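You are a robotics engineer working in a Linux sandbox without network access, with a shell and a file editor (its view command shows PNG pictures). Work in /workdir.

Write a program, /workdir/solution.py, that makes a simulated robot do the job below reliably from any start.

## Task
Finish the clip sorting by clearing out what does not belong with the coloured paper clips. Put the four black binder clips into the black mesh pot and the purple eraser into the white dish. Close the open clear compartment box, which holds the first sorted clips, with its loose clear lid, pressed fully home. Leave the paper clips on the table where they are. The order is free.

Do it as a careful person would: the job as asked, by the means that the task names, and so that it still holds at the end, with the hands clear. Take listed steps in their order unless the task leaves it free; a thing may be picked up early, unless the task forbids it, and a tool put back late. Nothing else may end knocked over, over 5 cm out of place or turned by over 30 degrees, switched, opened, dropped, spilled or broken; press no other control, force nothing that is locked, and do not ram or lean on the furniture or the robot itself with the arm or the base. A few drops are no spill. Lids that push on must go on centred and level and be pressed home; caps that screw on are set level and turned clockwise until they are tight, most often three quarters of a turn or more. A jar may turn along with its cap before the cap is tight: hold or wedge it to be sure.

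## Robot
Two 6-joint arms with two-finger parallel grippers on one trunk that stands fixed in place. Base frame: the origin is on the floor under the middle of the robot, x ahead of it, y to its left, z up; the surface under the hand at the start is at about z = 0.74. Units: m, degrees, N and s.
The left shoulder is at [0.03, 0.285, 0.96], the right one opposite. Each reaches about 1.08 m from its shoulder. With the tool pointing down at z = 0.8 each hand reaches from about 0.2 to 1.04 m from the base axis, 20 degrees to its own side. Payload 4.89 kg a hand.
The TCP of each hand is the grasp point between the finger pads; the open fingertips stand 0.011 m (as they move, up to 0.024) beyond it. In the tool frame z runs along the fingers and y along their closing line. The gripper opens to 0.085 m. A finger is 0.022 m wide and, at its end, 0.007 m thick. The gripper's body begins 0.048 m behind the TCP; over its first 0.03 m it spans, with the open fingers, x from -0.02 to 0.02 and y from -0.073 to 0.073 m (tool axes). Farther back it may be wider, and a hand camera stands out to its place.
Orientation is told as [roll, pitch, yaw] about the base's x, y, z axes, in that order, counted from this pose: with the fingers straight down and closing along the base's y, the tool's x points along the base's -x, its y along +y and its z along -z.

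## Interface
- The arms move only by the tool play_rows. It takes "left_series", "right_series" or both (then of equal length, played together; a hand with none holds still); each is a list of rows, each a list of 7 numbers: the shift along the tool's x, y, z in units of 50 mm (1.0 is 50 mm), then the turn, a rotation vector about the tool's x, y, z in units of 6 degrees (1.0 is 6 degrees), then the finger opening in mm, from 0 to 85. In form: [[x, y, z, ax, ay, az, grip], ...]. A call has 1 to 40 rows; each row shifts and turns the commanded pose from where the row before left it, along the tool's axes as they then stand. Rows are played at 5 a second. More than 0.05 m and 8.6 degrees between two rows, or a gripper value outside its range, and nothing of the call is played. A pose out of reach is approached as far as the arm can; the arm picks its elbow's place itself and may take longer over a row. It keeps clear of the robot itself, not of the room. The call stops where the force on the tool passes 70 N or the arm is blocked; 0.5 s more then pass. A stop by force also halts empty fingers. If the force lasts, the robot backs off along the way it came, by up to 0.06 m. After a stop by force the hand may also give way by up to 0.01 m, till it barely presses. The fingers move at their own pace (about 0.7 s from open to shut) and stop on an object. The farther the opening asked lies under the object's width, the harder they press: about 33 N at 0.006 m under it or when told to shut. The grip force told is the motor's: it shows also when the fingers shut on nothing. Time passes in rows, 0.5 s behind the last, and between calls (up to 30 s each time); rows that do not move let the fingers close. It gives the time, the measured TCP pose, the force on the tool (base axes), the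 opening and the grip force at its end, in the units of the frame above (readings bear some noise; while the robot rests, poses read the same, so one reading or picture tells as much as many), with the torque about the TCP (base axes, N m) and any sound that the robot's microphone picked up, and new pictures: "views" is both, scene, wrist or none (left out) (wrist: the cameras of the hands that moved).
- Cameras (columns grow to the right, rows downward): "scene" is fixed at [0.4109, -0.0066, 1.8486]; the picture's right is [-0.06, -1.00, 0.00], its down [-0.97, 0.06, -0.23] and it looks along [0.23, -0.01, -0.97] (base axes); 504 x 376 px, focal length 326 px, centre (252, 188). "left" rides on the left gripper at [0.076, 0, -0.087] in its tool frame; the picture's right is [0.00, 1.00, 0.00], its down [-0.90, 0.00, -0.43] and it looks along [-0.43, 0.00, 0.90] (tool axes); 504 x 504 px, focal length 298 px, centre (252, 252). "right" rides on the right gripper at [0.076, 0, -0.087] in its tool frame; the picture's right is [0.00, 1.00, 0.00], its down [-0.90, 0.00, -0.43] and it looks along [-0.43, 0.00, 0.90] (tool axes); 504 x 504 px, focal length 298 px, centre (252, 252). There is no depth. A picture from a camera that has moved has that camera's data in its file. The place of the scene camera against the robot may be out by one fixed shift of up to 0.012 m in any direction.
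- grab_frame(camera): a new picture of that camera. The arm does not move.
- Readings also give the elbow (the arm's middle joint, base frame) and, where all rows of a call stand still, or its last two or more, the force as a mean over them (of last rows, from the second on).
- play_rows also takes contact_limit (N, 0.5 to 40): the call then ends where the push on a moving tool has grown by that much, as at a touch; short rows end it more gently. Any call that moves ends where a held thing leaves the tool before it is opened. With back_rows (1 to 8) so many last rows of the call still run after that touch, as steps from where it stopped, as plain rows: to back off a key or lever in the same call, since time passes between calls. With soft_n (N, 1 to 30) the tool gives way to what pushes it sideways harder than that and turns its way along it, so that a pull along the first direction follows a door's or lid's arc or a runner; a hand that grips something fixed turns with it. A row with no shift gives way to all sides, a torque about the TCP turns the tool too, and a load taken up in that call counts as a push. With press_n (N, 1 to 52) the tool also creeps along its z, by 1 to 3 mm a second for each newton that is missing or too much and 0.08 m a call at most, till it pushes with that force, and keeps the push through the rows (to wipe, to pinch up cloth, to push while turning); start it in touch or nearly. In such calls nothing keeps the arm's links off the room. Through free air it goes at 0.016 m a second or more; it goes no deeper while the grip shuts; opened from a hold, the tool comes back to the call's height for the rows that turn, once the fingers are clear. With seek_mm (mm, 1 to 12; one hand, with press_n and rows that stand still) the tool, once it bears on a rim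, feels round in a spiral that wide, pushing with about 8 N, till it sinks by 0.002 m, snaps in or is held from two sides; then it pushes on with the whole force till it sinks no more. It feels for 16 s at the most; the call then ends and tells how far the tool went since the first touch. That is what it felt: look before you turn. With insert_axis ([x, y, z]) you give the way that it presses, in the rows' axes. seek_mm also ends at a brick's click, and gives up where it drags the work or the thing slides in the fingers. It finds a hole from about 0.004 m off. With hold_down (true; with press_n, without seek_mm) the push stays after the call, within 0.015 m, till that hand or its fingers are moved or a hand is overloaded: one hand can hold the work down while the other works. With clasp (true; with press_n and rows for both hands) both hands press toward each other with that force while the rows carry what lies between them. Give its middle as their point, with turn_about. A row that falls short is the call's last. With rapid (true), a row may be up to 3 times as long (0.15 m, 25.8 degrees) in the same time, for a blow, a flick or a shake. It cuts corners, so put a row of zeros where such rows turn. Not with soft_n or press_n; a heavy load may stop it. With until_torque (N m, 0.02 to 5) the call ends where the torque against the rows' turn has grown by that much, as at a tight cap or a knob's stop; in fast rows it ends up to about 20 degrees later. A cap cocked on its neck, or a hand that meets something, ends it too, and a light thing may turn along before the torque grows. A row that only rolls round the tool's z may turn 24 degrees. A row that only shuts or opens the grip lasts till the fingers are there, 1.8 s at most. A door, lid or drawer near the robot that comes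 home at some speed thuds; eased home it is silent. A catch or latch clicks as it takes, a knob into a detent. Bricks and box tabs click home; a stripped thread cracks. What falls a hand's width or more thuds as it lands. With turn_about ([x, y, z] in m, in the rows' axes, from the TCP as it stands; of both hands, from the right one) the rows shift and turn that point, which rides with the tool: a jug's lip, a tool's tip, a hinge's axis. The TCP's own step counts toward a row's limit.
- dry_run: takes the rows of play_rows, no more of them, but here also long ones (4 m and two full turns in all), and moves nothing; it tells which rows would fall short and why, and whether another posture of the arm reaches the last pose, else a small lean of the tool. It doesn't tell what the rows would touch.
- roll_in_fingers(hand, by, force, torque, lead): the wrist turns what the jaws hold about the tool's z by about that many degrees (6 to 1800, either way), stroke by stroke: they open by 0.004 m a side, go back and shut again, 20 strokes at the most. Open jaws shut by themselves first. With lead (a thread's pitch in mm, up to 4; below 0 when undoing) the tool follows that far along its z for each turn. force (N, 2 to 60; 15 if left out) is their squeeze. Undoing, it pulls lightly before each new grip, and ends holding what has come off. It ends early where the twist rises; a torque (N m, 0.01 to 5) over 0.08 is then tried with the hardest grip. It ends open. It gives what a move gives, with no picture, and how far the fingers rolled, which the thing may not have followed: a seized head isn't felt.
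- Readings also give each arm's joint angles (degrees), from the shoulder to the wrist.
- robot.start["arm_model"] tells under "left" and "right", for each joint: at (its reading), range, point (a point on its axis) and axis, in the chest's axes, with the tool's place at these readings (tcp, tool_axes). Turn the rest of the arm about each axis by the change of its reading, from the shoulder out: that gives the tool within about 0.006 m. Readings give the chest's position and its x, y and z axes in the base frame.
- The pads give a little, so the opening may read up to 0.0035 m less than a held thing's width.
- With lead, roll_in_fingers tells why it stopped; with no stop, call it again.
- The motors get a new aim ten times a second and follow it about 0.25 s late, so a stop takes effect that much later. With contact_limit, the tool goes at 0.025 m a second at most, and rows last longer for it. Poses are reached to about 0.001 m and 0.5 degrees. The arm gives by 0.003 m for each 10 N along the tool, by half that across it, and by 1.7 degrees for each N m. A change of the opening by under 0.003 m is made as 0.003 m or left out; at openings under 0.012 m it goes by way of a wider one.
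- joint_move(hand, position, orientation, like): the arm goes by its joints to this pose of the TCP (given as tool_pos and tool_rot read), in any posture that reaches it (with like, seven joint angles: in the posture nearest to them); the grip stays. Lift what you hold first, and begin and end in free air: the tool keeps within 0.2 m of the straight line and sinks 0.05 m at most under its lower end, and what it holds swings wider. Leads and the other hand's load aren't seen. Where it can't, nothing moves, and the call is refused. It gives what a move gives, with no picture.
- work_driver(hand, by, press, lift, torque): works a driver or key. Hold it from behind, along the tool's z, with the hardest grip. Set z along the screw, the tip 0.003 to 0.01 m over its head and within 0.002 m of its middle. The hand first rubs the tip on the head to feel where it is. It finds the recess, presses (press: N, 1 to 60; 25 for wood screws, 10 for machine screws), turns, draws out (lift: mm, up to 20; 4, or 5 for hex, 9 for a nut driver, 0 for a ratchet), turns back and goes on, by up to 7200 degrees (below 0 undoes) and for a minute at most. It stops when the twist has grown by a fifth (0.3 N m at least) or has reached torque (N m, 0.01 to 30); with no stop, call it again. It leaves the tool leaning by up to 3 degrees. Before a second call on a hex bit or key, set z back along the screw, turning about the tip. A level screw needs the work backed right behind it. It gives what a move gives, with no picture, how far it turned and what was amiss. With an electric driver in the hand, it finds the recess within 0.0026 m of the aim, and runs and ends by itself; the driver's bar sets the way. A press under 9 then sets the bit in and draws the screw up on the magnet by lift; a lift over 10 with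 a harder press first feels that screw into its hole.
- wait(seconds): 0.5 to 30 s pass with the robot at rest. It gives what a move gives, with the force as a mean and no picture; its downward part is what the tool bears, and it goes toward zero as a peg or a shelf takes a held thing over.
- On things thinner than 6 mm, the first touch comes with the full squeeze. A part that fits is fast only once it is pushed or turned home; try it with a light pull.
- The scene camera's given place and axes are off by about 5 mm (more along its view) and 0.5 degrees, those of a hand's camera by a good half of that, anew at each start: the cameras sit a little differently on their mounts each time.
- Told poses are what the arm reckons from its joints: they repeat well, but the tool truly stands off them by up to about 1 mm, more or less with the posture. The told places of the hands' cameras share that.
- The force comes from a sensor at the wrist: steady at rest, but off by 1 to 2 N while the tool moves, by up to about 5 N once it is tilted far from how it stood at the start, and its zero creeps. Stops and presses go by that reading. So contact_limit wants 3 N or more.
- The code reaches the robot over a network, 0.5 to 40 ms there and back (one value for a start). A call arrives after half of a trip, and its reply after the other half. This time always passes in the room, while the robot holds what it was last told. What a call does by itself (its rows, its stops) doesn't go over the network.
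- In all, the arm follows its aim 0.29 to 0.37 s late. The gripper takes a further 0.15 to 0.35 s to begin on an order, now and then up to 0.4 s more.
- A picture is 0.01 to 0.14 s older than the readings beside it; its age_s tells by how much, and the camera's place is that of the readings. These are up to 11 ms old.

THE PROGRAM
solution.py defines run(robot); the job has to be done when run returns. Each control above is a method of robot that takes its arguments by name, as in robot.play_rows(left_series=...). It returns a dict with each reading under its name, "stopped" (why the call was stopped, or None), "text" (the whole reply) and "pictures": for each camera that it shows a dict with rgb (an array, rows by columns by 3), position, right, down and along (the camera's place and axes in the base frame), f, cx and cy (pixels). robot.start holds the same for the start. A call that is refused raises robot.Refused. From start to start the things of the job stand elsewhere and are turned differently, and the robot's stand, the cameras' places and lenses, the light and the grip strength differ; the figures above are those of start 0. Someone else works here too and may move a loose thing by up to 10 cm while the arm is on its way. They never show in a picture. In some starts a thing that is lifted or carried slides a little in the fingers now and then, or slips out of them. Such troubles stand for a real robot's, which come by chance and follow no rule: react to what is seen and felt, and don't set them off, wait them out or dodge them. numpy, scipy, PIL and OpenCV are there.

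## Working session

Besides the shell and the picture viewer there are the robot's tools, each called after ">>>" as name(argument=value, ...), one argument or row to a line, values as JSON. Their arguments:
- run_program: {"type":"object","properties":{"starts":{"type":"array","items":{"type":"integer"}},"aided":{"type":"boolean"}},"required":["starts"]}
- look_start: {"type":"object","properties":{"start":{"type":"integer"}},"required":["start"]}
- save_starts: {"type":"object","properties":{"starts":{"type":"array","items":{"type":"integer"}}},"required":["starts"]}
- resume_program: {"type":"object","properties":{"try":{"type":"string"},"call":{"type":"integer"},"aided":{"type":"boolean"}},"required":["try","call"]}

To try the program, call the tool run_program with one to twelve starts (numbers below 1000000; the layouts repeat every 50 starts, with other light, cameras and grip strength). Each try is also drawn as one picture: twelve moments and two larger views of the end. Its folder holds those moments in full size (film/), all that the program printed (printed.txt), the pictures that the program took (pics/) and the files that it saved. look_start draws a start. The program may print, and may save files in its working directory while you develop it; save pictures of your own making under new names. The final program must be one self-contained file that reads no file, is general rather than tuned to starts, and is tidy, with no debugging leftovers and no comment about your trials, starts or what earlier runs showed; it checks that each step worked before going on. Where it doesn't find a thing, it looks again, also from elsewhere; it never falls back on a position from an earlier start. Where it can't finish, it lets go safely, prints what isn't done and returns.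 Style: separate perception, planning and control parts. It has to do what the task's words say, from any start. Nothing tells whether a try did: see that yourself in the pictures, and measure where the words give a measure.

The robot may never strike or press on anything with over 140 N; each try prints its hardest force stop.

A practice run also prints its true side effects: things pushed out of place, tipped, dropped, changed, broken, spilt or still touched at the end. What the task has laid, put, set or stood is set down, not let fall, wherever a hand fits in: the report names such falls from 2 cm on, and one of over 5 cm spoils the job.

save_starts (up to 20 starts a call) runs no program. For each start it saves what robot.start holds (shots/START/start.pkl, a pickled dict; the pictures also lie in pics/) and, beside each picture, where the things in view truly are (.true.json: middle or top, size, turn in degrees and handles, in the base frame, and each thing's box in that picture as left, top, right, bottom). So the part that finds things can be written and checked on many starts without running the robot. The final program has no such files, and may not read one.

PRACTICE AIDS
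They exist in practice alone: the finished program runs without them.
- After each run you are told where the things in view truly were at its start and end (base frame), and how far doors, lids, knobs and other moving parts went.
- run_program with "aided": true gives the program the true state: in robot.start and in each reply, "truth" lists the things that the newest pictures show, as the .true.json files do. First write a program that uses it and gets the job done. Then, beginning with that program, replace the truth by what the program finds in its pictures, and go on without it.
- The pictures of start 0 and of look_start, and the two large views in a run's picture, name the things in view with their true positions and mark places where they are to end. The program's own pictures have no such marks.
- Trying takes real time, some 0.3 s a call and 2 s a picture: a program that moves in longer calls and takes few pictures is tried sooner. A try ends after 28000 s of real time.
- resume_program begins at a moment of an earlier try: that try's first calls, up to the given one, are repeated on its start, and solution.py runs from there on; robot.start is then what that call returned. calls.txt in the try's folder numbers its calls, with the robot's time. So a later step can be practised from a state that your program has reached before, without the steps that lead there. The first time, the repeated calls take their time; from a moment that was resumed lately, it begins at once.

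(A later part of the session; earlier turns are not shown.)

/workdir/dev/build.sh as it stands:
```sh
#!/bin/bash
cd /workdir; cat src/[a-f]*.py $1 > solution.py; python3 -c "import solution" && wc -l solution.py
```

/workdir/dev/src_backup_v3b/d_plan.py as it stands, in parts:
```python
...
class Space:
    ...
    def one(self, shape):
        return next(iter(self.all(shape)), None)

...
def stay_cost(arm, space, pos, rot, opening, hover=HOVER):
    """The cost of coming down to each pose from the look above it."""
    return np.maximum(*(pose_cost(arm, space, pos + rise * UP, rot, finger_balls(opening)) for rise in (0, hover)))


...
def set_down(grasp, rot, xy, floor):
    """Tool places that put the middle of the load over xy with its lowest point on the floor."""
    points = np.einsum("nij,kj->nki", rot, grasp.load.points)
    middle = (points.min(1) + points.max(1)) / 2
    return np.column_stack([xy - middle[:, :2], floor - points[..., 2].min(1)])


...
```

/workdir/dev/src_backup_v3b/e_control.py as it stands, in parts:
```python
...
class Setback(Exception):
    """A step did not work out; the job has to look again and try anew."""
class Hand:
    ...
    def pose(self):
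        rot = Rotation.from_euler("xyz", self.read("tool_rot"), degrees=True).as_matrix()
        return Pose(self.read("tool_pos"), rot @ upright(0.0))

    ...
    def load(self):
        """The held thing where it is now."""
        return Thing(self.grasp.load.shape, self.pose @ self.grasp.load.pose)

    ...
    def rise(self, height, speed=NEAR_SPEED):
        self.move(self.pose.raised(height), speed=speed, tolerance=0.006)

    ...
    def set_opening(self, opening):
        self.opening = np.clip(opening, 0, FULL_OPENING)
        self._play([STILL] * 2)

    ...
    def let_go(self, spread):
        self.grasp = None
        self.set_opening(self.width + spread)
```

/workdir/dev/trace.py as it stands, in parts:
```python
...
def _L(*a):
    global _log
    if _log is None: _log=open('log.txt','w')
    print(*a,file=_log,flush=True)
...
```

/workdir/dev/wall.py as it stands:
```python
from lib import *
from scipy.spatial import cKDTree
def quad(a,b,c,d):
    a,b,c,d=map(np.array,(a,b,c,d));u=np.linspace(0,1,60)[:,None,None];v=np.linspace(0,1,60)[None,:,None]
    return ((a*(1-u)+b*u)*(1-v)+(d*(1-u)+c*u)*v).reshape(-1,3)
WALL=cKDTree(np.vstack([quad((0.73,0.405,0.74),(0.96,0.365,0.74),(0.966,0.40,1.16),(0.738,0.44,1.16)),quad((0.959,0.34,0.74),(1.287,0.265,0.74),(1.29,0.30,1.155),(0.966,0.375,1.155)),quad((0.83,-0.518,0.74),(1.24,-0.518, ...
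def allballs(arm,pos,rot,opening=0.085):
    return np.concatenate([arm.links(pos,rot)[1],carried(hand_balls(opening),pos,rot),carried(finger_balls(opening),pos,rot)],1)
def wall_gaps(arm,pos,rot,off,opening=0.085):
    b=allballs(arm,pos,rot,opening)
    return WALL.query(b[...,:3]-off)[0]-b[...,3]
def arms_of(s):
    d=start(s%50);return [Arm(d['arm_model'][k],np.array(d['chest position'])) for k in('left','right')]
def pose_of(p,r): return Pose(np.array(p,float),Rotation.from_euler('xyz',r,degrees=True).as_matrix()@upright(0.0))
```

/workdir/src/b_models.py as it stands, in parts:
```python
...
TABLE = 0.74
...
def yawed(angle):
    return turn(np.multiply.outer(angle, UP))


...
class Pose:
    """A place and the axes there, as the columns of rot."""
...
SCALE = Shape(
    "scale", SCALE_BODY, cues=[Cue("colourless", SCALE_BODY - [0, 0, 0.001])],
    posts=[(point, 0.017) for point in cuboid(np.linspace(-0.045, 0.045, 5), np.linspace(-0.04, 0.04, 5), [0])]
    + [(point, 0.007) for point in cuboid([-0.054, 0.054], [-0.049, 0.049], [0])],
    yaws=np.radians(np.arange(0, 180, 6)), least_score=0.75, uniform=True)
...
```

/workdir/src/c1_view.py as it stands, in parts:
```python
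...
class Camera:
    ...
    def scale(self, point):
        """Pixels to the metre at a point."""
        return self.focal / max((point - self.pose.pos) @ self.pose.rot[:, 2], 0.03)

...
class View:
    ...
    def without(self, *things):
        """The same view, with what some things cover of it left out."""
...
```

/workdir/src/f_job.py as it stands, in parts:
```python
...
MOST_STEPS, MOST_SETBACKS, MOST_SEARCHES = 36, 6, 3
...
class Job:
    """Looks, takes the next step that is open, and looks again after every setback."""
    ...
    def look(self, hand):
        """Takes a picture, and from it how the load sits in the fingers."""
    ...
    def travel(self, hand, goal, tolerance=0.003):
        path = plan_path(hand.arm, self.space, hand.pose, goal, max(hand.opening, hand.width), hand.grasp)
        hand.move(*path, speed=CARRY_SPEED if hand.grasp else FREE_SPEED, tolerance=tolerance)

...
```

```bash
cd /workdir/dev; (timeout 560 python3 t58.py 1 100 pot > /tmp/pot.txt &) ; timeout 280 python3 t58.py 2 60 box; timeout 280 python3 t58.py 3 50 dish; sleep 5; cat /tmp/pot.txt
```

```text
72 binder clip 0 [-3. 63.] 180 slide 14.5 1.7s
('binder clip', 0, 'direct') 7
('binder clip', 0, 'slide') 11
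('binder clip', 1, 'direct') 17
('binder clip', 2, 'direct') 8
('eraser', 0, 'direct') 5
('eraser', 0, 'slide') 1
('eraser', 1, 'direct') 9
('eraser', 1, 'slide') 2
37 binder clip 0 [-30. -41.] 251 slide 63.9 0.7s
46 binder clip 0 [ 57. -10.] 107 none inf 1.1s
211 binder clip 2 [ 67. -31.] 180 direct 153.4 0.3s
166 eraser 0 [-32. -49.] 0 direct 8.3 0.6s
37 binder clip 0 [ -2. -80.] 90 slide 126.9 1.2s
211 eraser 0 [ 12. -48.] 19 slide 213.1 13.3s
128 binder clip 0 [20. 54.] 180 slide 64.9 0.6s
209 eraser 1 [-12. -44.] 180 slide 11.3 0.7s
46 binder clip 2 [53. 18.] 245 direct 53.0 0.3s
177 binder clip 2 [-23. -42.] 0 direct 11.7 0.3s
161 binder clip 1 [ 46. -25.] 180 direct 10.3 0.4s
162 binder clip 2 [43. 26.] 90 none inf 0.3s
34 binder clip 1 [-5. 51.] 253 none inf 0.4s
('binder clip', 0, 'direct') 6
('binder clip', 0, 'none') 1
('binder clip', 0, 'slide') 5
('binder clip', 1, 'direct') 13
('binder clip', 1, 'none') 1
('binder clip', 2, 'direct') 6
('binder clip', 2, 'none') 1
('eraser', 0, 'direct') 5
('eraser', 0, 'slide') 1
('eraser', 1, 'direct') 7
('eraser', 1, 'slide') 1
48 binder clip 0 [-47.  33.] 73 slide 58.0 1.5s
168 binder clip 2 [  8. -48.] 270 none inf 0.4s
200 binder clip 2 [ 28. -37.] 213 none inf 0.4s
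79 binder clip 2 [ 44. -24.] 90 none inf 0.4s
203 binder clip 2 [-45.  21.] 90 none inf 0.4s
156 binder clip 2 [ 27. -43.] 262 none inf 0.4s
176 eraser 1 [  7. -45.] 180 direct 8.2 1.1s
32 binder clip 2 [ 43. -24.] 90 none inf 0.4s
33 binder clip 1 [ 31. -45.] 270 direct 8.3 0.5s
47 binder clip 0 [56. -4.] 273 slide 8.5 1.2s
41 binder clip 2 [-38.  35.] 180 none inf 0.3s
156 binder clip 2 [ 29. -42.] 338 none inf 0.4s
176 binder clip 0 [51. 29.] 78 slide 97.8 1.7s
41 binder clip 0 [38. 45.] 354 slide 9.0 2.7s
168 binder clip 0 [-55.   8.] 90 slide 101.0 1.3s
('binder clip', 0, 'direct') 18
('binder clip', 0, 'slide') 14
('binder clip', 1, 'direct') 31
('binder clip', 2, 'direct') 4
('binder clip', 2, 'none') 8
('eraser', 0, 'direct') 18
('eraser', 1, 'direct') 7
```

```bash
cd /workdir; cat dev/x_resume.py; grep -n "^19[2-9]\|^ *19[2-9]" runs/060_start416/calls.txt | cut -c1-200
```

```text
_init=Job.__init__
def _init2(s,r):
    _init(s,r);s.lid_home=True;s.clips_out=1;s.lookalikes=[]
Job.__init__=_init2
192:192 435.6 s play_rows
193:193 435.6 s grab_frame
194:194 436.9 s play_rows
195:195 436.9 s grab_frame
196:196 441.3 s play_rows
197:197 441.4 s grab_frame
198:198 448.9 s play_rows
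199:199 448.9 s grab_frame
```

```bash
cd /workdir; sed -n '160,172p' runs/060_start416/calls.txt; cat > dev/x_resume.py <<'E'

_init=Job.__init__
def _init2(s,r):
    _init(s,r);s.hands[0].snapped=True;s.clips_out=1;s.lookalikes=[]
Job.__init__=_init2
E
dev/build.sh "dev/trace.py dev/x_resume.py"
```

```text
160 378.5 s play_rows
161 381.7 s play_rows
162 384.0 s play_rows
163 385.9 s play_rows
164 385.9 s grab_frame
165 393.3 s play_rows
166 394.4 s play_rows
167 395.4 s play_rows
168 400.0 s play_rows
169 401.5 s play_rows
170 401.5 s grab_frame
171 403.4 s play_rows
172 403.4 s grab_frame
1867 solution.py
```

>>> resume_program(
  try="060_start416",
  call=167,
)

```text
start 416: the program ran to its end; ended at 675 s after 116 calls; force stops 0; side effects: none; picture: runs/062_start416/film.png
truly, at the start (base frame, m): compartment box middle [0.44, 0.053, 0.75], turned -90.0 degrees; binder clip middle [0.809, -0.149, 0.748], turned 32.0 degrees; pen pot middle [0.498, -0.397, 0.789], turned -62.0 degrees; binder clip middle [0.727, -0.092, 0.748], turned -75.0 degrees; binder clip middle [0.802, 0.168, 0.748], turned -157.0 degrees; binder clip middle [0.584, -0.04, 0.748], turned -86.0 degrees; eraser middle [0.889, 0.178, 0.746], turned 16.0 degrees; weighing dish middle [0.993, -0.264, 0.752], turned 139.0 degrees; power key middle [0.668, -0.295, 0.757], slid to -0.0 (shut 0.0, open 0.002); tare key middle [0.668, -0.375, 0.757], slid to -0.0 (shut 0.0, open 0.002); counting scale middle [0.71, -0.335, 0.751], turned -90.0 degrees; paper clip middle [0.453, 0.081, 0.743], turned -90.0 degrees
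truly, at the end (base frame, m): compartment box middle [0.444, 0.048, 0.75], turned -90.0 degrees; binder clip middle [0.504, -0.403, 0.767], turned 28.0 degrees; pen pot middle [0.5, -0.397, 0.789], turned -61.0 degrees; binder clip middle [0.509, -0.398, 0.758], turned -96.0 degrees; binder clip middle [0.524, -0.404, 0.787], turned -116.0 degrees; binder clip middle [0.496, -0.392, 0.752], turned -124.0 degrees; eraser middle [0.994, -0.264, 0.763], turned -8.0 degrees; weighing dish middle [0.994, -0.265, 0.752], turned 139.0 degrees
truly, parts that move: power key slides from 0 (shut) to 2 (open) mm: -0 at the start, -0 to -0 on the way, -0 at the end; tare key slides from 0 (shut) to 2 (open) mm: -0 at the start, -0 to -0 on the way, -0 at the end; blue-edged board turns from 4 (shut) to -50 (open) degrees: 0 at the start, 0 to 0 on the way, 0 at the end; wide cable flap turns from 0 (shut) to 100 (open) degrees: -0 at the start, -0 to -0 on the way, -0 at the end; narrow cable flap turns from 0 (shut) to 100 (open) degrees: -0 at the start, -0 to -0 on the way, -0 at the end
The job is done.
```

```bash
cd /workdir; cat > dev/x_scale.py <<'E'

_rng=np.random.default_rng();_flip=[True]
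_bring=Job.bring
def _bring2(s,hand,target,deliver,hover):
    if _flip[0]:
        _flip[0]=False;scale=s.space.one(SCALE);g=hand.grasp
        for _ in range(50):
            a=_rng.uniform(0,2*np.pi);d=np.array([np.cos(a),np.sin(a)]);d=d/abs(d).max()*[0.06,0.055]*_rng.uniform(0.5,1.35)
            rot=(yawed(_rng.uniform(0,2*np.pi))@hand.pose.rot)[None];h=_rng.uniform(0.03,0.07)
            pos=set_down(g,rot,scale.xy+d,TABLE+h)
            if stay_cost(hand.arm,s.space.without(scale),pos,rot,g.opening)[0]<1: break
        else: return _bring(s,hand,target,deliver,hover)
        s.travel(hand,Pose(pos[0],rot[0]),tolerance=0.01);hand.let_go(0.015);hand.rise(0.06);hand.set_opening(0.085)
        _L('DROP',g.load.shape.name,d.round(3),round(h,3));hand.look()
        raise Setback('dropped')
    return _bring(s,hand,target,deliver,hover)
Job.bring=_bring2
def _after(name):
    f=getattr(Job,name)
    def g(s,t): f(s,t);_flip[0]=True
    setattr(Job,name,g)
_after('clip_into_pot');_after('eraser_into_dish')
_init=Job.__init__
def _init2(s,r):
    _init(s,r);s.hands[0].snapped=True
Job.__init__=_init2
MOST_SETBACKS=10;MOST_STEPS=44;MOST_SEARCHES=2
E
dev/build.sh "dev/trace.py dev/x_scale.py"
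```

```text
1889 solution.py
```

>>> run_program(
  starts=[410,414,418,416,419,412],
  aided=true,
)

```text
start 410: the program ran to its end; ended at 1054 s after 435 calls; force stops 0; side effects: none; picture: runs/063_start410/film.png
truly, at the start (base frame, m): compartment box middle [0.49, 0.103, 0.75], turned -90.0 degrees; binder clip middle [0.882, -0.069, 0.748], turned 145.0 degrees; pen pot middle [0.541, -0.285, 0.789], turned -130.0 degrees; binder clip middle [0.785, -0.027, 0.748], turned -31.0 degrees; binder clip middle [0.865, 0.248, 0.748], turned -2.0 degrees; binder clip middle [0.699, 0.041, 0.748], turned 34.0 degrees; eraser middle [0.784, 0.269, 0.746], turned 72.0 degrees; weighing dish middle [1.078, -0.227, 0.752], turned 0.0 degrees; box lid middle [0.54, -0.06, 0.743], turned -90.0 degrees; power key middle [0.718, -0.245, 0.757], slid to -0.0 (shut 0.0, open 0.002); tare key middle [0.718, -0.325, 0.757], slid to -0.0 (shut 0.0, open 0.002); paper clip middle [0.477, 0.131, 0.743], turned -90.0 degrees; paper clip middle [0.503, 0.069, 0.743], turned -90.0 degrees; paper clip middle [0.477, 0.069, 0.743], turned -90.0 degrees; counting scale middle [0.76, -0.285, 0.751], turned -90.0 degrees
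truly, at the end (base frame, m): compartment box middle [0.49, 0.103, 0.75], turned -90.0 degrees; binder clip middle [0.53, -0.303, 0.783], turned 2.0 degrees; pen pot middle [0.542, -0.284, 0.789], turned -131.0 degrees; binder clip middle [0.537, -0.265, 0.769], turned -105.0 degrees; binder clip middle [0.536, -0.284, 0.785], turned -15.0 degrees; binder clip middle [0.544, -0.304, 0.76], turned -81.0 degrees; eraser middle [1.079, -0.225, 0.761], turned -2.0 degrees; weighing dish middle [1.079, -0.226, 0.752], turned -1.0 degrees
truly, parts that move: power key slides from 0 (shut) to 2 (open) mm: -0 at the start, -0 to -0 on the way, -0 at the end; tare key slides from 0 (shut) to 2 (open) mm: -0 at the start, -0 to -0 on the way, -0 at the end; blue-edged board turns from 4 (shut) to -50 (open) degrees: 0 at the start, 0 to 0 on the way, 0 at the end; wide cable flap turns from 0 (shut) to 100 (open) degrees: -0 at the start, -0 to -0 on the way, -0 at the end
Looking again, since dropped.
Looking again, since dropped.
Looking again, since dropped.
Looking again, since dropped.
Looking again, since dropped.
The job is done.

start 414: the program ran to its end; ended at 1627 s after 647 calls; force stops 0; side effects: clip yellow was pushed out of place; clip blue was pushed out of place; picture: runs/063_start414/film.png
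truly, at the start (base frame, m): compartment box middle [0.44, 0.153, 0.75], turned -90.0 degrees; binder clip middle [0.825, -0.087, 0.748], turned 0.0 degrees; pen pot middle [0.547, -0.17, 0.789], turned 167.0 degrees; binder clip middle [0.699, 0.022, 0.748], turned -81.0 degrees; binder clip middle [0.762, 0.248, 0.748], turned -84.0 degrees; binder clip middle [0.571, 0.076, 0.748], turned -178.0 degrees; eraser middle [0.772, 0.334, 0.746], turned -2.0 degrees; weighing dish middle [0.944, -0.117, 0.752], turned -151.0 degrees; power key middle [0.668, -0.195, 0.757], slid to -0.0 (shut 0.0, open 0.002); tare key middle [0.668, -0.275, 0.757], slid to -0.0 (shut 0.0, open 0.002); box lid middle [0.49, -0.01, 0.743], turned -90.0 degrees; paper clip middle [0.453, 0.181, 0.743], turned -90.0 degrees; counting scale middle [0.71, -0.235, 0.751], turned -90.0 degrees; paper clip middle [0.427, 0.181, 0.743], turned -90.0 degrees; paper clip middle [0.453, 0.119, 0.743], turned -90.0 degrees
truly, at the end (base frame, m): compartment box middle [0.44, 0.153, 0.75], turned -90.0 degrees; binder clip middle [0.554, -0.175, 0.759], turned -6.0 degrees; pen pot middle [0.546, -0.173, 0.789], turned 172.0 degrees; binder clip middle [0.549, -0.174, 0.746], turned 63.0 degrees; binder clip middle [0.693, -0.239, 0.772], turned -179.0 degrees; binder clip middle [0.675, -0.251, 0.768], turned -110.0 degrees; eraser middle [0.946, -0.117, 0.762], turned -103.0 degrees; weighing dish middle [0.944, -0.117, 0.752], turned -151.0 degrees
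truly, parts that move: power key slides from 0 (shut) to 2 (open) mm: -0 at the start, -0 to -0 on the way, -0 at the end; tare key slides from 0 (shut) to 2 (open) mm: -0 at the start, -0 to -0 on the way, -0 at the end; blue-edged board turns from 4 (shut) to -50 (open) degrees: 0 at the start, 0 to 0 on the way, 0 at the end; wide cable flap turns from 0 (shut) to 100 (open) degrees: -0 at the start, -0 to -0 on the way, -0 at the end
Looking again, since dropped.
Looking again, since dropped.
Looking again, since the fingers missed the binder clip.
Looking again, since the fingers missed the binder clip.
Looking again, since dropped.
Looking again, since a finger met something beside the binder clip.
Looking again, since the fingers missed the binder clip.
Looking again, since a finger met something beside the binder clip.
Looking again, since a finger met something beside the binder clip.
Looking again, since a finger met something beside the binder clip.
Not done: binder clips not known to be in the pot: 2.

start 418: the program ran to its end; ended at 1319 s after 522 calls; force stops 0; side effects: clip blue was pushed out of place; clip yellow was pushed out of place; clip yellow was pushed out of place; picture: runs/063_start418/film.png
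truly, at the start (base frame, m): compartment box middle [0.44, 0.103, 0.75], turned -90.0 degrees; binder clip middle [0.825, -0.114, 0.748], turned 105.0 degrees; pen pot middle [0.434, -0.271, 0.789], turned 13.0 degrees; binder clip middle [0.693, -0.039, 0.748], turned 92.0 degrees; binder clip middle [0.797, 0.268, 0.748], turned -53.0 degrees; binder clip middle [0.673, 0.04, 0.748], turned 67.0 degrees; eraser middle [0.67, 0.115, 0.746], turned -84.0 degrees; weighing dish middle [0.994, -0.08, 0.752], turned 111.0 degrees; power key middle [0.668, -0.245, 0.757], slid to -0.0 (shut 0.0, open 0.002); box lid middle [0.49, -0.06, 0.743], turned -90.0 degrees; tare key middle [0.668, -0.325, 0.757], slid to -0.0 (shut 0.0, open 0.002); counting scale middle [0.71, -0.285, 0.751], turned -90.0 degrees; paper clip middle [0.453, 0.131, 0.743], turned -90.0 degrees; paper clip middle [0.453, 0.069, 0.743], turned -90.0 degrees; paper clip middle [0.427, 0.131, 0.743], turned -90.0 degrees; paper clip middle [0.427, 0.069, 0.743], turned -90.0 degrees
truly, at the end (base frame, m): compartment box middle [0.44, 0.103, 0.75], turned -90.0 degrees; binder clip middle [0.438, -0.277, 0.756], turned 77.0 degrees; pen pot middle [0.435, -0.271, 0.789], turned 12.0 degrees; binder clip middle [0.437, -0.267, 0.752], turned -174.0 degrees; binder clip middle [0.677, -0.247, 0.776], turned -85.0 degrees; binder clip middle [0.676, -0.268, 0.768], turned -101.0 degrees; eraser middle [0.995, -0.081, 0.761], turned -145.0 degrees; weighing dish middle [0.994, -0.081, 0.752], turned 112.0 degrees
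truly, parts that move: power key slides from 0 (shut) to 2 (open) mm: -0 at the start, -0 to -0 on the way, -0 at the end; tare key slides from 0 (shut) to 2 (open) mm: -0 at the start, -0 to -0 on the way, -0 at the end; blue-edged board turns from 4 (shut) to -50 (open) degrees: 0 at the start, 0 to 0 on the way, 0 at the end; wide cable flap turns from 0 (shut) to 100 (open) degrees: -0 at the start, -0 to -0 on the way, -0 at the end; narrow cable flap turns from 0 (shut) to 100 (open) degrees: -0 at the start, -0 to -0 on the way, -0 at the end
Looking again, since dropped.
Looking again, since the fingers missed the binder clip.
Looking again, since dropped.
Looking again, since the fingers missed the binder clip.
Looking again, since dropped.
Looking again, since the fingers missed the binder clip.
Looking again, since the fingers missed the binder clip.
Looking again, since the fingers missed the binder clip.
Not done: binder clips not known to be in the pot: 2.

start 416: the program ran to its end; ended at 926 s after 380 calls; force stops 0; side effects: none; picture: runs/063_start416/film.png
truly, at the start (base frame, m): compartment box middle [0.44, 0.053, 0.75], turned -90.0 degrees; binder clip middle [0.809, -0.149, 0.748], turned 32.0 degrees; pen pot middle [0.498, -0.397, 0.789], turned -62.0 degrees; binder clip middle [0.727, -0.092, 0.748], turned -75.0 degrees; binder clip middle [0.802, 0.168, 0.748], turned -157.0 degrees; binder clip middle [0.584, -0.04, 0.748], turned -86.0 degrees; eraser middle [0.889, 0.178, 0.746], turned 16.0 degrees; weighing dish middle [0.993, -0.264, 0.752], turned 139.0 degrees; power key middle [0.668, -0.295, 0.757], slid to -0.0 (shut 0.0, open 0.002); tare key middle [0.668, -0.375, 0.757], slid to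 -0.0 (shut 0.0, open 0.002); counting scale middle [0.71, -0.335, 0.751], turned -90.0 degrees; paper clip middle [0.453, 0.081, 0.743], turned -90.0 degrees
truly, at the end (base frame, m): compartment box middle [0.44, 0.053, 0.75], turned -90.0 degrees; binder clip middle [0.487, -0.394, 0.757], turned -4.0 degrees; pen pot middle [0.499, -0.398, 0.789], turned -61.0 degrees; binder clip middle [0.647, -0.352, 0.762], turned 106.0 degrees; binder clip middle [0.496, -0.385, 0.766], turned -54.0 degrees; binder clip middle [0.496, -0.402, 0.746], turned -77.0 degrees; eraser middle [0.995, -0.265, 0.762], turned -30.0 degrees; weighing dish middle [0.995, -0.265, 0.752], turned 139.0 degrees
truly, parts that move: power key slides from 0 (shut) to 2 (open) mm: -0 at the start, -0 to -0 on the way, -0 at the end; tare key slides from 0 (shut) to 2 (open) mm: -0 at the start, -0 to -0 on the way, -0 at the end; blue-edged board turns from 4 (shut) to -50 (open) degrees: 0 at the start, 0 to 0 on the way, 0 at the end; wide cable flap turns from 0 (shut) to 100 (open) degrees: -0 at the start, -0 to -0 on the way, -0 at the end
Looking again, since dropped.
Looking again, since dropped.
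Looking again, since dropped.
Looking again, since dropped.
Not done: binder clips not known to be in the pot: 1.

start 419: the program ran to its end; ended at 755 s after 314 calls; force stops 0; side effects: none; picture: runs/063_start419/film.png
truly, at the start (base frame, m): compartment box middle [0.54, 0.103, 0.75], turned -90.0 degrees; binder clip middle [0.94, -0.09, 0.748], turned -90.0 degrees; pen pot middle [0.524, -0.246, 0.789], turned 6.0 degrees; binder clip middle [0.867, -0.03, 0.748], turned -4.0 degrees; binder clip middle [0.909, 0.236, 0.748], turned -2.0 degrees; binder clip middle [0.719, 0.027, 0.748], turned 70.0 degrees; eraser middle [0.784, -0.037, 0.746], turned 158.0 degrees; weighing dish middle [0.948, -0.264, 0.752], turned -10.0 degrees; paper clip middle [0.553, 0.13, 0.743], turned -90.0 degrees; paper clip middle [0.527, 0.13, 0.743], turned -90.0 degrees; paper clip middle [0.553, 0.069, 0.743], turned -90.0 degrees; tare key middle [0.768, -0.325, 0.757], slid to -0.0 (shut 0.0, open 0.002); paper clip middle [0.527, 0.069, 0.743], turned -90.0 degrees; power key middle [0.768, -0.245, 0.757], slid to -0.0 (shut 0.0, open 0.002); counting scale middle [0.81, -0.285, 0.751], turned -90.0 degrees; box lid middle [0.59, -0.06, 0.743], turned -90.0 degrees
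truly, at the end (base frame, m): compartment box middle [0.54, 0.103, 0.75], turned -90.0 degrees; binder clip middle [0.525, -0.246, 0.764], turned -127.0 degrees; pen pot middle [0.526, -0.248, 0.789], turned 10.0 degrees; binder clip middle [0.78, -0.234, 0.768], turned -61.0 degrees; binder clip middle [0.531, -0.255, 0.773], turned -97.0 degrees; binder clip middle [0.52, -0.243, 0.752], turned 45.0 degrees; eraser middle [0.953, -0.264, 0.762], turned 106.0 degrees; weighing dish middle [0.952, -0.264, 0.752], turned -10.0 degrees
truly, parts that move: tare key slides from 0 (shut) to 2 (open) mm: -0 at the start, -0 to -0 on the way, -0 at the end; power key slides from 0 (shut) to 2 (open) mm: -0 at the start, -0 to -0 on the way, -0 at the end; blue-edged board turns from 4 (shut) to -50 (open) degrees: 0 at the start, 0 to 0 on the way, 0 at the end; wide cable flap turns from 0 (shut) to 100 (open) degrees: -0 at the start, -0 to -0 on the way, -0 at the end
Looking again, since dropped.
Looking again, since the binder clip slipped from the fingers.
Looking again, since dropped.
Not done: binder clips not known to be in the pot: 1.

start 412: the program ran to its end; ended at 832 s after 339 calls; force stops 0; side effects: none; picture: runs/063_start412/film.png
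truly, at the start (base frame, m): compartment box middle [0.34, 0.053, 0.75], turned -90.0 degrees; binder clip middle [0.762, -0.111, 0.748], turned -83.0 degrees; pen pot middle [0.522, -0.183, 0.789], turned -103.0 degrees; binder clip middle [0.672, -0.055, 0.748], turned -121.0 degrees; binder clip middle [0.677, 0.197, 0.748], turned 30.0 degrees; binder clip middle [0.416, -0.03, 0.748], turned 87.0 degrees; eraser middle [0.605, 0.116, 0.746], turned 133.0 degrees; weighing dish middle [0.921, -0.088, 0.752], turned -134.0 degrees; power key middle [0.568, -0.295, 0.757], slid to -0.0 (shut 0.0, open 0.002); counting scale middle [0.61, -0.335, 0.751], turned -90.0 degrees; tare key middle [0.568, -0.375, 0.757], slid to -0.0 (shut 0.0, open 0.002); paper clip middle [0.746, 0.045, 0.741], turned -116.0 degrees; box lid middle [0.39, -0.11, 0.743], turned -90.0 degrees; outer white lead middle [0.718, 0.355, 0.743]; paper clip middle [0.763, 0.056, 0.743], turned -149.0 degrees; paper clip middle [0.712, 0.0, 0.741], turned -85.0 degrees
truly, at the end (base frame, m): compartment box middle [0.34, 0.053, 0.75], turned -90.0 degrees; binder clip middle [0.523, -0.196, 0.753], turned 79.0 degrees; pen pot middle [0.521, -0.183, 0.789], turned -102.0 degrees; binder clip middle [0.519, -0.185, 0.752], turned -131.0 degrees; binder clip middle [0.533, -0.187, 0.764], turned 175.0 degrees; binder clip middle [0.548, -0.303, 0.762], turned 85.0 degrees; eraser middle [0.921, -0.09, 0.762], turned 69.0 degrees; weighing dish middle [0.921, -0.09, 0.752], turned -134.0 degrees
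truly, parts that move: power key slides from 0 (shut) to 2 (open) mm: -0 at the start, -0 to -0 on the way, -0 at the end; tare key slides from 0 (shut) to 2 (open) mm: -0 at the start, -0 to -0 on the way, -0 at the end; blue-edged board turns from 4 (shut) to -50 (open) degrees: 0 at the start, 0 to 0 on the way, 0 at the end
Looking again, since dropped.
Looking again, since dropped.
Looking again, since dropped.
Not done: binder clips not known to be in the pot: 1.
```

```bash
cd /workdir; ls; ls dev src; wc -l src/*; cat dev/build.sh; ls runs | tail -30
```

```text
dev
pics
runs
shots
solution.py
src
start0
view
dev:
b48.png
build.sh
c211.py
carry.py
clear.py
common.py
droplog.py
endcheck.png
endcheck.py
final_v1.py
final_v2.py
final_v3.py
inhand.py
job_survey.py
lib.py
lib0.py
lidlog.sh
looks.py
lowpics.py
map48.pkl
maperr.py
maps
med.py
missed.py
mkmaps.py
mont.py
screens.py
simplan.py
slides.py
src_backup_ctx0424
src_backup_v3b
summ.py
t1.py
t10.py
t11.py
t12.py
t13.py
t14.py
t15.py
t16.py
t17.py
t18.py
t19.py
t2.py
t20.py
t21.py
t22.py
t23.py
t24.py
t25.py
t26.py
t27.py
t28.py
t29.py
t3.py
t30.py
t31.py
t32.py
t33.py
t34.py
t35.py
t36.py
t37.py
t38.py
t39.py
t4.py
t40.py
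t41.py
t42.py
t48.py
t49.py
t5.py
t50.py
t51.py
t52.py
t53.py
t54.py
t55.py
t56.py
t57.py
t58.py
t6.py
t7.py
t8.py
t9.py
tab.py
trace.py
wall.py
x_clipslide.py
x_drop.py
x_drop2.py
x_lid.py
x_lidonly.py
x_look.py
x_pot.py
x_probe.py
x_resume.py
x_scale.py
x_servo.py
x_slide.py
x_vain.py

src:
a_head.py
b_models.py
c1_view.py
c2_fit.py
c3_table.py
d_plan.py
e_control.py
f_job.py
   20 src/a_head.py
  262 src/b_models.py
  199 src/c1_view.py
  261 src/c2_fit.py
   64 src/c3_table.py
  483 src/d_plan.py
  121 src/e_control.py
  399 src/f_job.py
 1809 total
#!/bin/bash
cd /workdir; cat src/[a-f]*.py $1 > solution.py; python3 -c "import solution" && wc -l solution.py
058_start406
058_start407
058_start408
058_start409
059_start400
059_start401
059_start403
059_start406
059_start407
059_start409
060_start410
060_start411
060_start412
060_start413
060_start414
060_start415
060_start416
060_start417
060_start418
060_start419
061_start410
061_start414
061_start418
062_start416
063_start410
063_start412
063_start414
063_start416
063_start418
063_start419
```

```bash
cd /workdir; cat src/f_job.py
```

```text
# =========================================================================== job

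MOST_STEPS, MOST_SETBACKS, MOST_SEARCHES = 36, 6, 3
SURE_CLIP, SURE_LID = 0.76, 0.85        # scores from which a fit is believed without more ado


class Job:
    """Looks, takes the next step that is open, and looks again after every setback."""

    def __init__(self, robot):
        self.hands = [Hand(robot, "left"), Hand(robot, "right")]
        self.space = None
        self.surveys = 0
        self.lookalikes = None          # what resembles a clip but is none
        self.drawn = []                 # things as they lay before each slide
        self.eraser_in_dish = False
        self.clips_out = CLIP_COUNT     # how many are not yet in the pot
        self.setbacks = {LID: 0, CLIP: 0, ERASER: 0}

    @property
    def lid_home(self):
        return any(hand.snapped for hand in self.hands)

    # ------------------------------------------------------------------ looking

    def survey(self):
        """Both hands look the table over, and all that is known of it is worked out anew."""
        self.surveys += 1
        surveys = []
        for hand in self.hands:
            self.use(hand)
            first, *others = survey_poses(hand.arm.side, self.surveys - 1)
            self.withdraw(hand, first)
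            views = [hand.look()]
            for pose in others:
                hand.move(pose, speed=FREE_SPEED, tolerance=0.01)
                views.append(hand.look())
            if not hand.mount_error.any():
                hand.mount_error = mount_error(views[2:])
            surveys.append([view.corrected(hand.mount_error) for view in views])
        self.space = Space(map_table(surveys), [])
        self.take_stock([view for views in surveys for view in views])
        self.space.table.unmark(self.space.things)

    def take_stock(self, views):
        things = self.space.things
        for shape, count in ((POT, 4), (DISH, 4), (SCALE, 4), (BOX, 8)):
            things += self.candidates(shape, views, count)[:1]
        self.eraser_in_dish = any(eraser_lies_in(dish, views) for dish in self.space.all(DISH))
        if not self.eraser_in_dish:
            things += self.candidates(ERASER, views, 4)[:1]
        if not self.lid_home:
            things += self.lids(views)[:1]
        opaque = [thing for thing in things if thing.shape in (POT, DISH, ERASER)]
        clips = self.candidates(CLIP, [view.without(*opaque) for view in views], 14)
        if self.lookalikes is None:
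            self.lookalikes = clips[CLIP_COUNT:]
        clips = [clip for clip in clips if not self.is_lookalike(clip)]
        self.clips_out = min(max(self.clips_out, sum(clip.score > SURE_CLIP for clip in clips)), CLIP_COUNT)
        things += clips[:self.clips_out]

    def is_lookalike(self, clip):
        return any(clip.distance(other) < 0.02 and clip.score < other.score + 0.15 for other in self.lookalikes)

    def candidates(self, shape, views, count):
        """Things of a shape, best first. A fit counts for less far from the other things or in unseen corners."""
        scales = self.space.all(SCALE) if shape in (CLIP, ERASER) else []
        found = search(shape, [view.without(*scales) for view in views] if shape is CLIP else views, count)
        found += [thing for scale in scales for thing in search_atop(shape, views, scale)]
        middle = np.mean([thing.xy for thing in self.space.things] or [(0.7, 0.0)], axis=0)
        for thing in found:
            thing.score -= max(np.linalg.norm(thing.xy - middle) - 0.55, 0)
            if self.space.table.room_around(thing.pose.pos[None]) < 0:
                thing.score -= 0.3
        return sorted((thing for thing in found if thing.score > shape.least_score), key=lambda thing: -thing.score)

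    def lids(self, views):
        """Fits of the lid, best first. If it does not clearly lie on the table, it may have fallen onto the box."""
        boxes = self.space.all(BOX)
        found = [lid for lid in self.candidates(LID, views, 12) if all(lid.distance(box) > 0.05 for box in boxes)]
        if not any(lid.score > SURE_LID for lid in found):
            found += [lid_on_box(box, views) for box in boxes]
        return sorted((lid for lid in found if lid.score > LID.least_score), key=lambda lid: -lid.score)

    def look(self, hand):
        """Takes a picture, and from it how the load sits in the fingers."""
        view = hand.look()
        if hand.grasp:
            behind = self.space.all(BOX) if hand.grasp.load.shape is LID else []
            load = find_in_hand(hand.grasp.load, view.without(*behind))
            if load.score > (0.45 if load.shape is LID else 0.35):
                hand.grasp.load = load
        return view

    def sighting(self, hand, thing):
        """The thing as a new picture shows it, or None."""
        view = self.look(hand)
        for scale in self.space.all(SCALE):
            if scale.bears(thing):
                view = view.atop(scale)
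            elif thing.shape is CLIP:
                view = view.without(scale)
        others = [other for other in self.space.without(thing).things if other.shape in (CLIP, ERASER, POT)]
        return find_again(thing, [view], others + ([hand.load] if hand.grasp else []))

    def confirm(self, hand, thing):
        """Looks at a thing from close by, and from higher up if need be. Tells whether it is where it was."""
        seen = self.sighting(hand, thing)
        if seen is None:
            self.travel(hand, hand.pose.raised(0.15), tolerance=0.05)
            seen = self.sighting(hand, thing)
        if seen is None:
            raise Setback(f"the {thing.shape.name} is not where it was")
        stayed = seen.offset(thing) < 0.008
        thing.pose = seen.pose
        return stayed

    # ------------------------------------------------------------------- moving

    def use(self, hand):
        """Gets the other arm out of the way."""
        for other in self.hands:
            if other is not hand:
                self.withdraw(other, parked(other.arm.side))

    def withdraw(self, hand, goal):
        """Takes an empty hand to a pose high over the table."""
        if np.linalg.norm(hand.pose.pos - goal.pos) < 0.02:
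            return
        hand.opening = FULL_OPENING
        if self.space:
            self.travel(hand, goal, tolerance=0.01)
        else:
            hand.move(hand.pose.raised(goal.pos[2] - hand.pose.pos[2]), speed=FREE_SPEED, tolerance=np.inf)
            hand.move(goal, speed=FREE_SPEED, tolerance=0.01)

    def travel(self, hand, goal, tolerance=0.003):
        path = plan_path(hand.arm, self.space, hand.pose, goal, max(hand.opening, hand.width), hand.grasp)
        hand.move(*path, speed=CARRY_SPEED if hand.grasp else FREE_SPEED, tolerance=tolerance)

    def come_down(self, hand, goal):
        """Travels to a low pose. Beside the pot it keeps an eye on that, and gives up if it has a new place."""
        if not beside_pot(self.space, goal):
            self.travel(hand, goal)
            return True
        pot = self.space.one(POT)
        self.travel(hand, lookout(hand.arm, self.space, goal), tolerance=0.01)
        for stage in (goal.raised(OVER_RIM - goal.pos[2]), goal):
            seen = self.sighting(hand, pot)
            if seen and seen.distance(pot) > 0.015:
                pot.pose = seen.pose
                return False
            if hand.feel(stage):
                raise Setback("the hand met something beside the pot")
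        return True

    def pick(self, thing, deliver):
        """Takes a thing up the way its goal needs, after moving it to a better place if need be. Returns the hand."""
        for _ in range(7):
            slides_in_vain = sum(thing.distance(earlier) < 0.02 for earlier in self.drawn)
            plan = plan_pick([hand.arm for hand in self.hands], self.space, thing, deliver, slides_in_vain)
            if plan.grasp is None:
                raise Setback(f"the {thing.shape.name} cannot be reached")
            grasp = plan.grasp
            hand = next(hand for hand in self.hands if hand.arm is grasp.arm)
            self.use(hand)
            hand.opening = FULL_OPENING
            if not (self.come_down(hand, grasp.pose.raised(HOVER)) and self.confirm(hand, thing)):
                continue
            grasp.pose = thing.pose @ grasp.load.pose.inverse()
            if plan.slide is not None:
                self.draw_clear(hand, thing, plan)
                continue
            self.take(hand, thing, grasp)
            if plan.relay_spot is None:
                return hand
            thing = self.lay_down(hand, plan.relay_spot)
        raise Setback(f"the {thing.shape.name} does not stay where it can be taken")

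    def draw_clear(self, hand, thing, plan):
        self.drawn.append(copy(thing))
        hand.set_opening(0.0)
        hand.move(plan.grasp.pose.raised(0.015))
        if not hand.feel(plan.grasp.pose.raised(-0.008), force=3, speed=0.01):
            raise Setback(f"the fingertips did not come down on the {thing.shape.name}")
        hand.move(hand.pose.raised(-0.0015), tolerance=0.004)
        start = hand.pose
        hand.feel(hand.aim.shifted(plan.slide), force=15)
        thing.pose = thing.pose.shifted((hand.pose.pos - start.pos) * [1, 1, 0])
        hand.rise(HOVER)

    def take(self, hand, thing, grasp):
        hand.opening = grasp.opening
        hand.move(grasp.pose.raised(0.026))
        self.descend(hand, grasp)
        grasp.pose = hand.pose
        grasp.load.pose = grasp.pose.inverse() @ thing.pose
        if not hand.close_on(grasp):
            raise Setback(f"the fingers missed the {thing.shape.name}")
        self.space.things.remove(thing)
        hand.rise(HOVER)
        if thing.shape is LID:
            self.check_lid_in_hand(hand)
        else:
            self.look(hand)

    def check_lid_in_hand(self, hand):
        """Makes sure that the fingers hold the lid as planned, and not the box that it may have lain on."""
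        box, view = self.space.one(BOX), self.look(hand)
        if box.distance(hand.load) < 0.05:
            seen = find_again(box, [view], [hand.load])
            if seen is None or seen.distance(box) > 0.015:
                hand.feel(hand.grasp.pose.raised(-0.003))
                hand.let_go(GRASP_SLACK)
                raise Setback("the box may have come up with the lid")
        if not hand.grasp.load.score:
            raise Setback("the lid is not seen in the fingers")

    def descend(self, hand, grasp):
        """Brings the open fingers down beside a thing.

        The lid is so flat that the table under it is felt for. After a touch the hand backs off by as much as the
        fingers will grow longer in closing.
        """
        depth = tips_depth(grasp.pose.rot, grasp.width)
        growth = depth - tips_depth(grasp.pose.rot, grasp.opening)
        near_table = grasp.pose.pos[2] - depth < TABLE + 0.004
        if grasp.load.shape is LID:
            deeper = growth + 0.004 if near_table else 0.002
        else:
            deeper = 0.0
        touched = hand.feel(grasp.pose.raised(-deeper), speed=0.015)
        if touched and hand.pose.pos[2] > grasp.pose.pos[2] + 0.003:
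            raise Setback(f"a finger met something beside the {grasp.load.shape.name}")
        if touched:
            hand.move(hand.pose.raised(growth + 0.0012))

    def bring(self, hand, target, deliver, hover):
        """Carries the load over its target until a look shows both as planned. Returns the pose to go down to."""
        for _ in range(5):
            goal, cost = deliver(self.space, hand.grasp)
            if not np.isfinite(cost):
                raise Setback(f"the {target.shape.name} cannot be reached")
            if self.come_down(hand, goal.raised(hover)) and self.confirm(hand, target):
                return deliver(self.space, hand.grasp, goal.rot[None])[0]
        raise Setback(f"the {target.shape.name} does not stay in one place")

    def lay_down(self, hand, spot=None):
        """Sets the load down on the table: at a spot, or else right under the hand. Returns it as it lies."""
        if spot is not None:
            goal, cost = onto_table(self.space, hand.grasp, spot)
            if np.isfinite(cost) and not self.come_down(hand, goal.raised(HOVER)):
                raise Setback("the pot is not where it was")
        hand.feel(hand.pose.raised(TABLE - 0.004 - hand.load.points[:, 2].min()))
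        laid = Thing(hand.load.shape, hand.load.shape.settled(hand.load.pose))
        self.space.things.append(laid)
        hand.let_go(GRASP_SLACK - 0.004)
        hand.rise(HOVER)
        return laid

    # -------------------------------------------------------------------- steps

    def seat_lid(self, hand, home, corner):
        """Hooks the lid over a corner of the box, which lines the two up, and levels it. Tells whether it sits."""
        def tool(dip, outward, height):
            return at_corner(home, corner, dip, outward, height) @ hand.grasp.load.pose.inverse()

        hand.move(tool(1, 0.0025, 0.008))
        if not hand.feel(tool(1, 0.0025, -0.006), force=3, speed=0.005):
            return False
        height = hand.pose.pos[2] - tool(1, 0.0025, 0).pos[2] + 0.0014
        hand.move(tool(1, 0.0025, height), tool(1, -0.0015, height), speed=0.006)
        if hand.feel(tool(0, -0.0045, height), speed=0.003):
            return False
        touched = hand.feel(hand.pose.raised(-0.005), force=3, speed=0.005)
        return touched and hand.pose.pos[2] < tool(0, 0, height).pos[2] + 0.0017

    def close_box(self, lid):
        box = self.space.one(BOX)
        hand = self.pick(lid, onto_box)
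        force = 23
        for corner in np.array([(1, 1), (-1, -1), (1, -1), (-1, 1), (1, 1)]):
            goal = self.bring(hand, box, onto_box, 0.028)
            if self.seat_lid(hand, goal @ hand.grasp.load.pose, corner):
                hand.press(force)
                force += 4
            if self.lid_home:
                break
            hand.rise(0.028)
        else:
            raise Setback("the lid does not snap on")
        box.pose = BOX.settled(hand.load.pose)
        hand.let_go(GRASP_SLACK)
        hand.rise(HOVER)

    def clip_into_pot(self, clip):
        pot = self.space.one(POT)
        hand = self.pick(clip, into_pot)
        for _ in range(3):
            hover = POT_DIP + 0.02 + max(hand.grasp.load.points[:, 2].max() - tip_reach(hand.grasp.width), 0)
            goal = self.bring(hand, pot, into_pot, hover)
            hand.move(goal.raised(hover))
            hand.feel(goal, force=3)
            if hand.pose.pos[2] < goal.pos[2] + 0.008 and pot_in_place(pot, hand.look().without(hand.load)):
                break
            hand.rise(hover)
        else:
            raise Setback("the binder clip does not go into the pot's mouth")
        hand.let_go(0.005)
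        self.clips_out -= 1
        hand.move(goal.raised(hover), tolerance=0.004)
        hand.set_opening(FULL_OPENING)
        strays = search(CLIP, [hand.look().without(*self.space.things)], 3, near=pot.xy)
        if any(stray.score > SURE_CLIP and stray.distance(pot) > POT_RADIUS and not self.is_lookalike(stray)
               for stray in strays):
            raise Setback("a binder clip has come to lie beside the pot")

    def eraser_into_dish(self, eraser):
        dish = self.space.one(DISH)
        hand = self.pick(eraser, into_dish)
        goal = self.bring(hand, dish, into_dish, 0.035)
        hand.move(goal.raised(0.018))
        hand.feel(goal, force=3, speed=0.015)
        hand.let_go(0.006)
        hand.rise(0.035)
        hand.set_opening(FULL_OPENING)
        self.eraser_in_dish = eraser_lies_in(dish, [hand.look()])
        if not self.eraser_in_dish:
            raise Setback("the eraser is not seen in the dish")

    # ----------------------------------------------------------------- the whole

    def next_step(self):
        """The next thing to move and the step that does it. The lid goes first, so nothing can fall into the box."""
        for shape, target, step in ((LID, BOX, self.close_box), (CLIP, POT, self.clip_into_pot),
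                                    (ERASER, DISH, self.eraser_into_dish)):
            if self.space.all(shape) and self.space.all(target) and self.setbacks[shape] < MOST_SETBACKS:
                return min(self.space.all(shape), key=self.space.one(target).distance), step
        return None, None

    def work(self):
        """Takes steps for as long as the last survey shows any, and tells whether there was one."""
        for count in range(MOST_STEPS):
            thing, step = self.next_step()
            if step is None:
                return count > 0
            try:
                step(thing)
            except Setback:
                self.setbacks[thing.shape] += 1
                raise
        return True

    def recover(self, hand):
        """Frees a hand after a setback: what it still holds is set down, and it goes straight up."""
        if hand.lost_load:
            over_pot = any(hand.load.distance(pot) < POT_INNER_RADIUS for pot in self.space.all(POT))
            if over_pot and hand.load.shape is CLIP:
                self.clips_out -= 1
            hand.grasp = None
        if hand.grasp:
            with suppress(Setback):
                hand.rise(HOVER)
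                self.lay_down(hand, free_spot([hand.arm], self.space, hand.pose.pos[:2]))
        with suppress(Setback):
            if hand.grasp:
                self.lay_down(hand)
        hand.grasp = None
        with suppress(Setback):
            if hand.pose.pos[2] < ABOVE_ALL:
                hand.let_go(0.005)
                hand.rise(ABOVE_ALL - hand.pose.pos[2])

    def left_to_do(self):
        parts = [(self.lid_home, "the box is not closed"),
                 (self.clips_out == 0, f"binder clips not known to be in the pot: {self.clips_out}"),
                 (self.eraser_in_dish, "the eraser is not in the dish")]
        return [complaint for done, complaint in parts if not done]

    def run(self):
        """Surveys and works in turn, until a survey shows the job done or several show nothing more to try."""
        fruitless = 0
        while self.surveys < MOST_STEPS // 2 and fruitless < (MOST_SEARCHES if self.left_to_do() else 1):
            try:
                self.survey()
                fruitless = 0 if self.work() else fruitless + 1
            except Setback as setback:
                print(f"Looking again, since {setback}.")
                fruitless = 0
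                for hand in self.hands:
                    self.recover(hand)
        for hand in self.hands:
            with suppress(Setback):
                self.withdraw(hand, parked(hand.arm.side))
        print("Not done: " + "; ".join(self.left_to_do()) + "." if self.left_to_do() else "The job is done.")


def run(robot):
    Job(robot).run()
```

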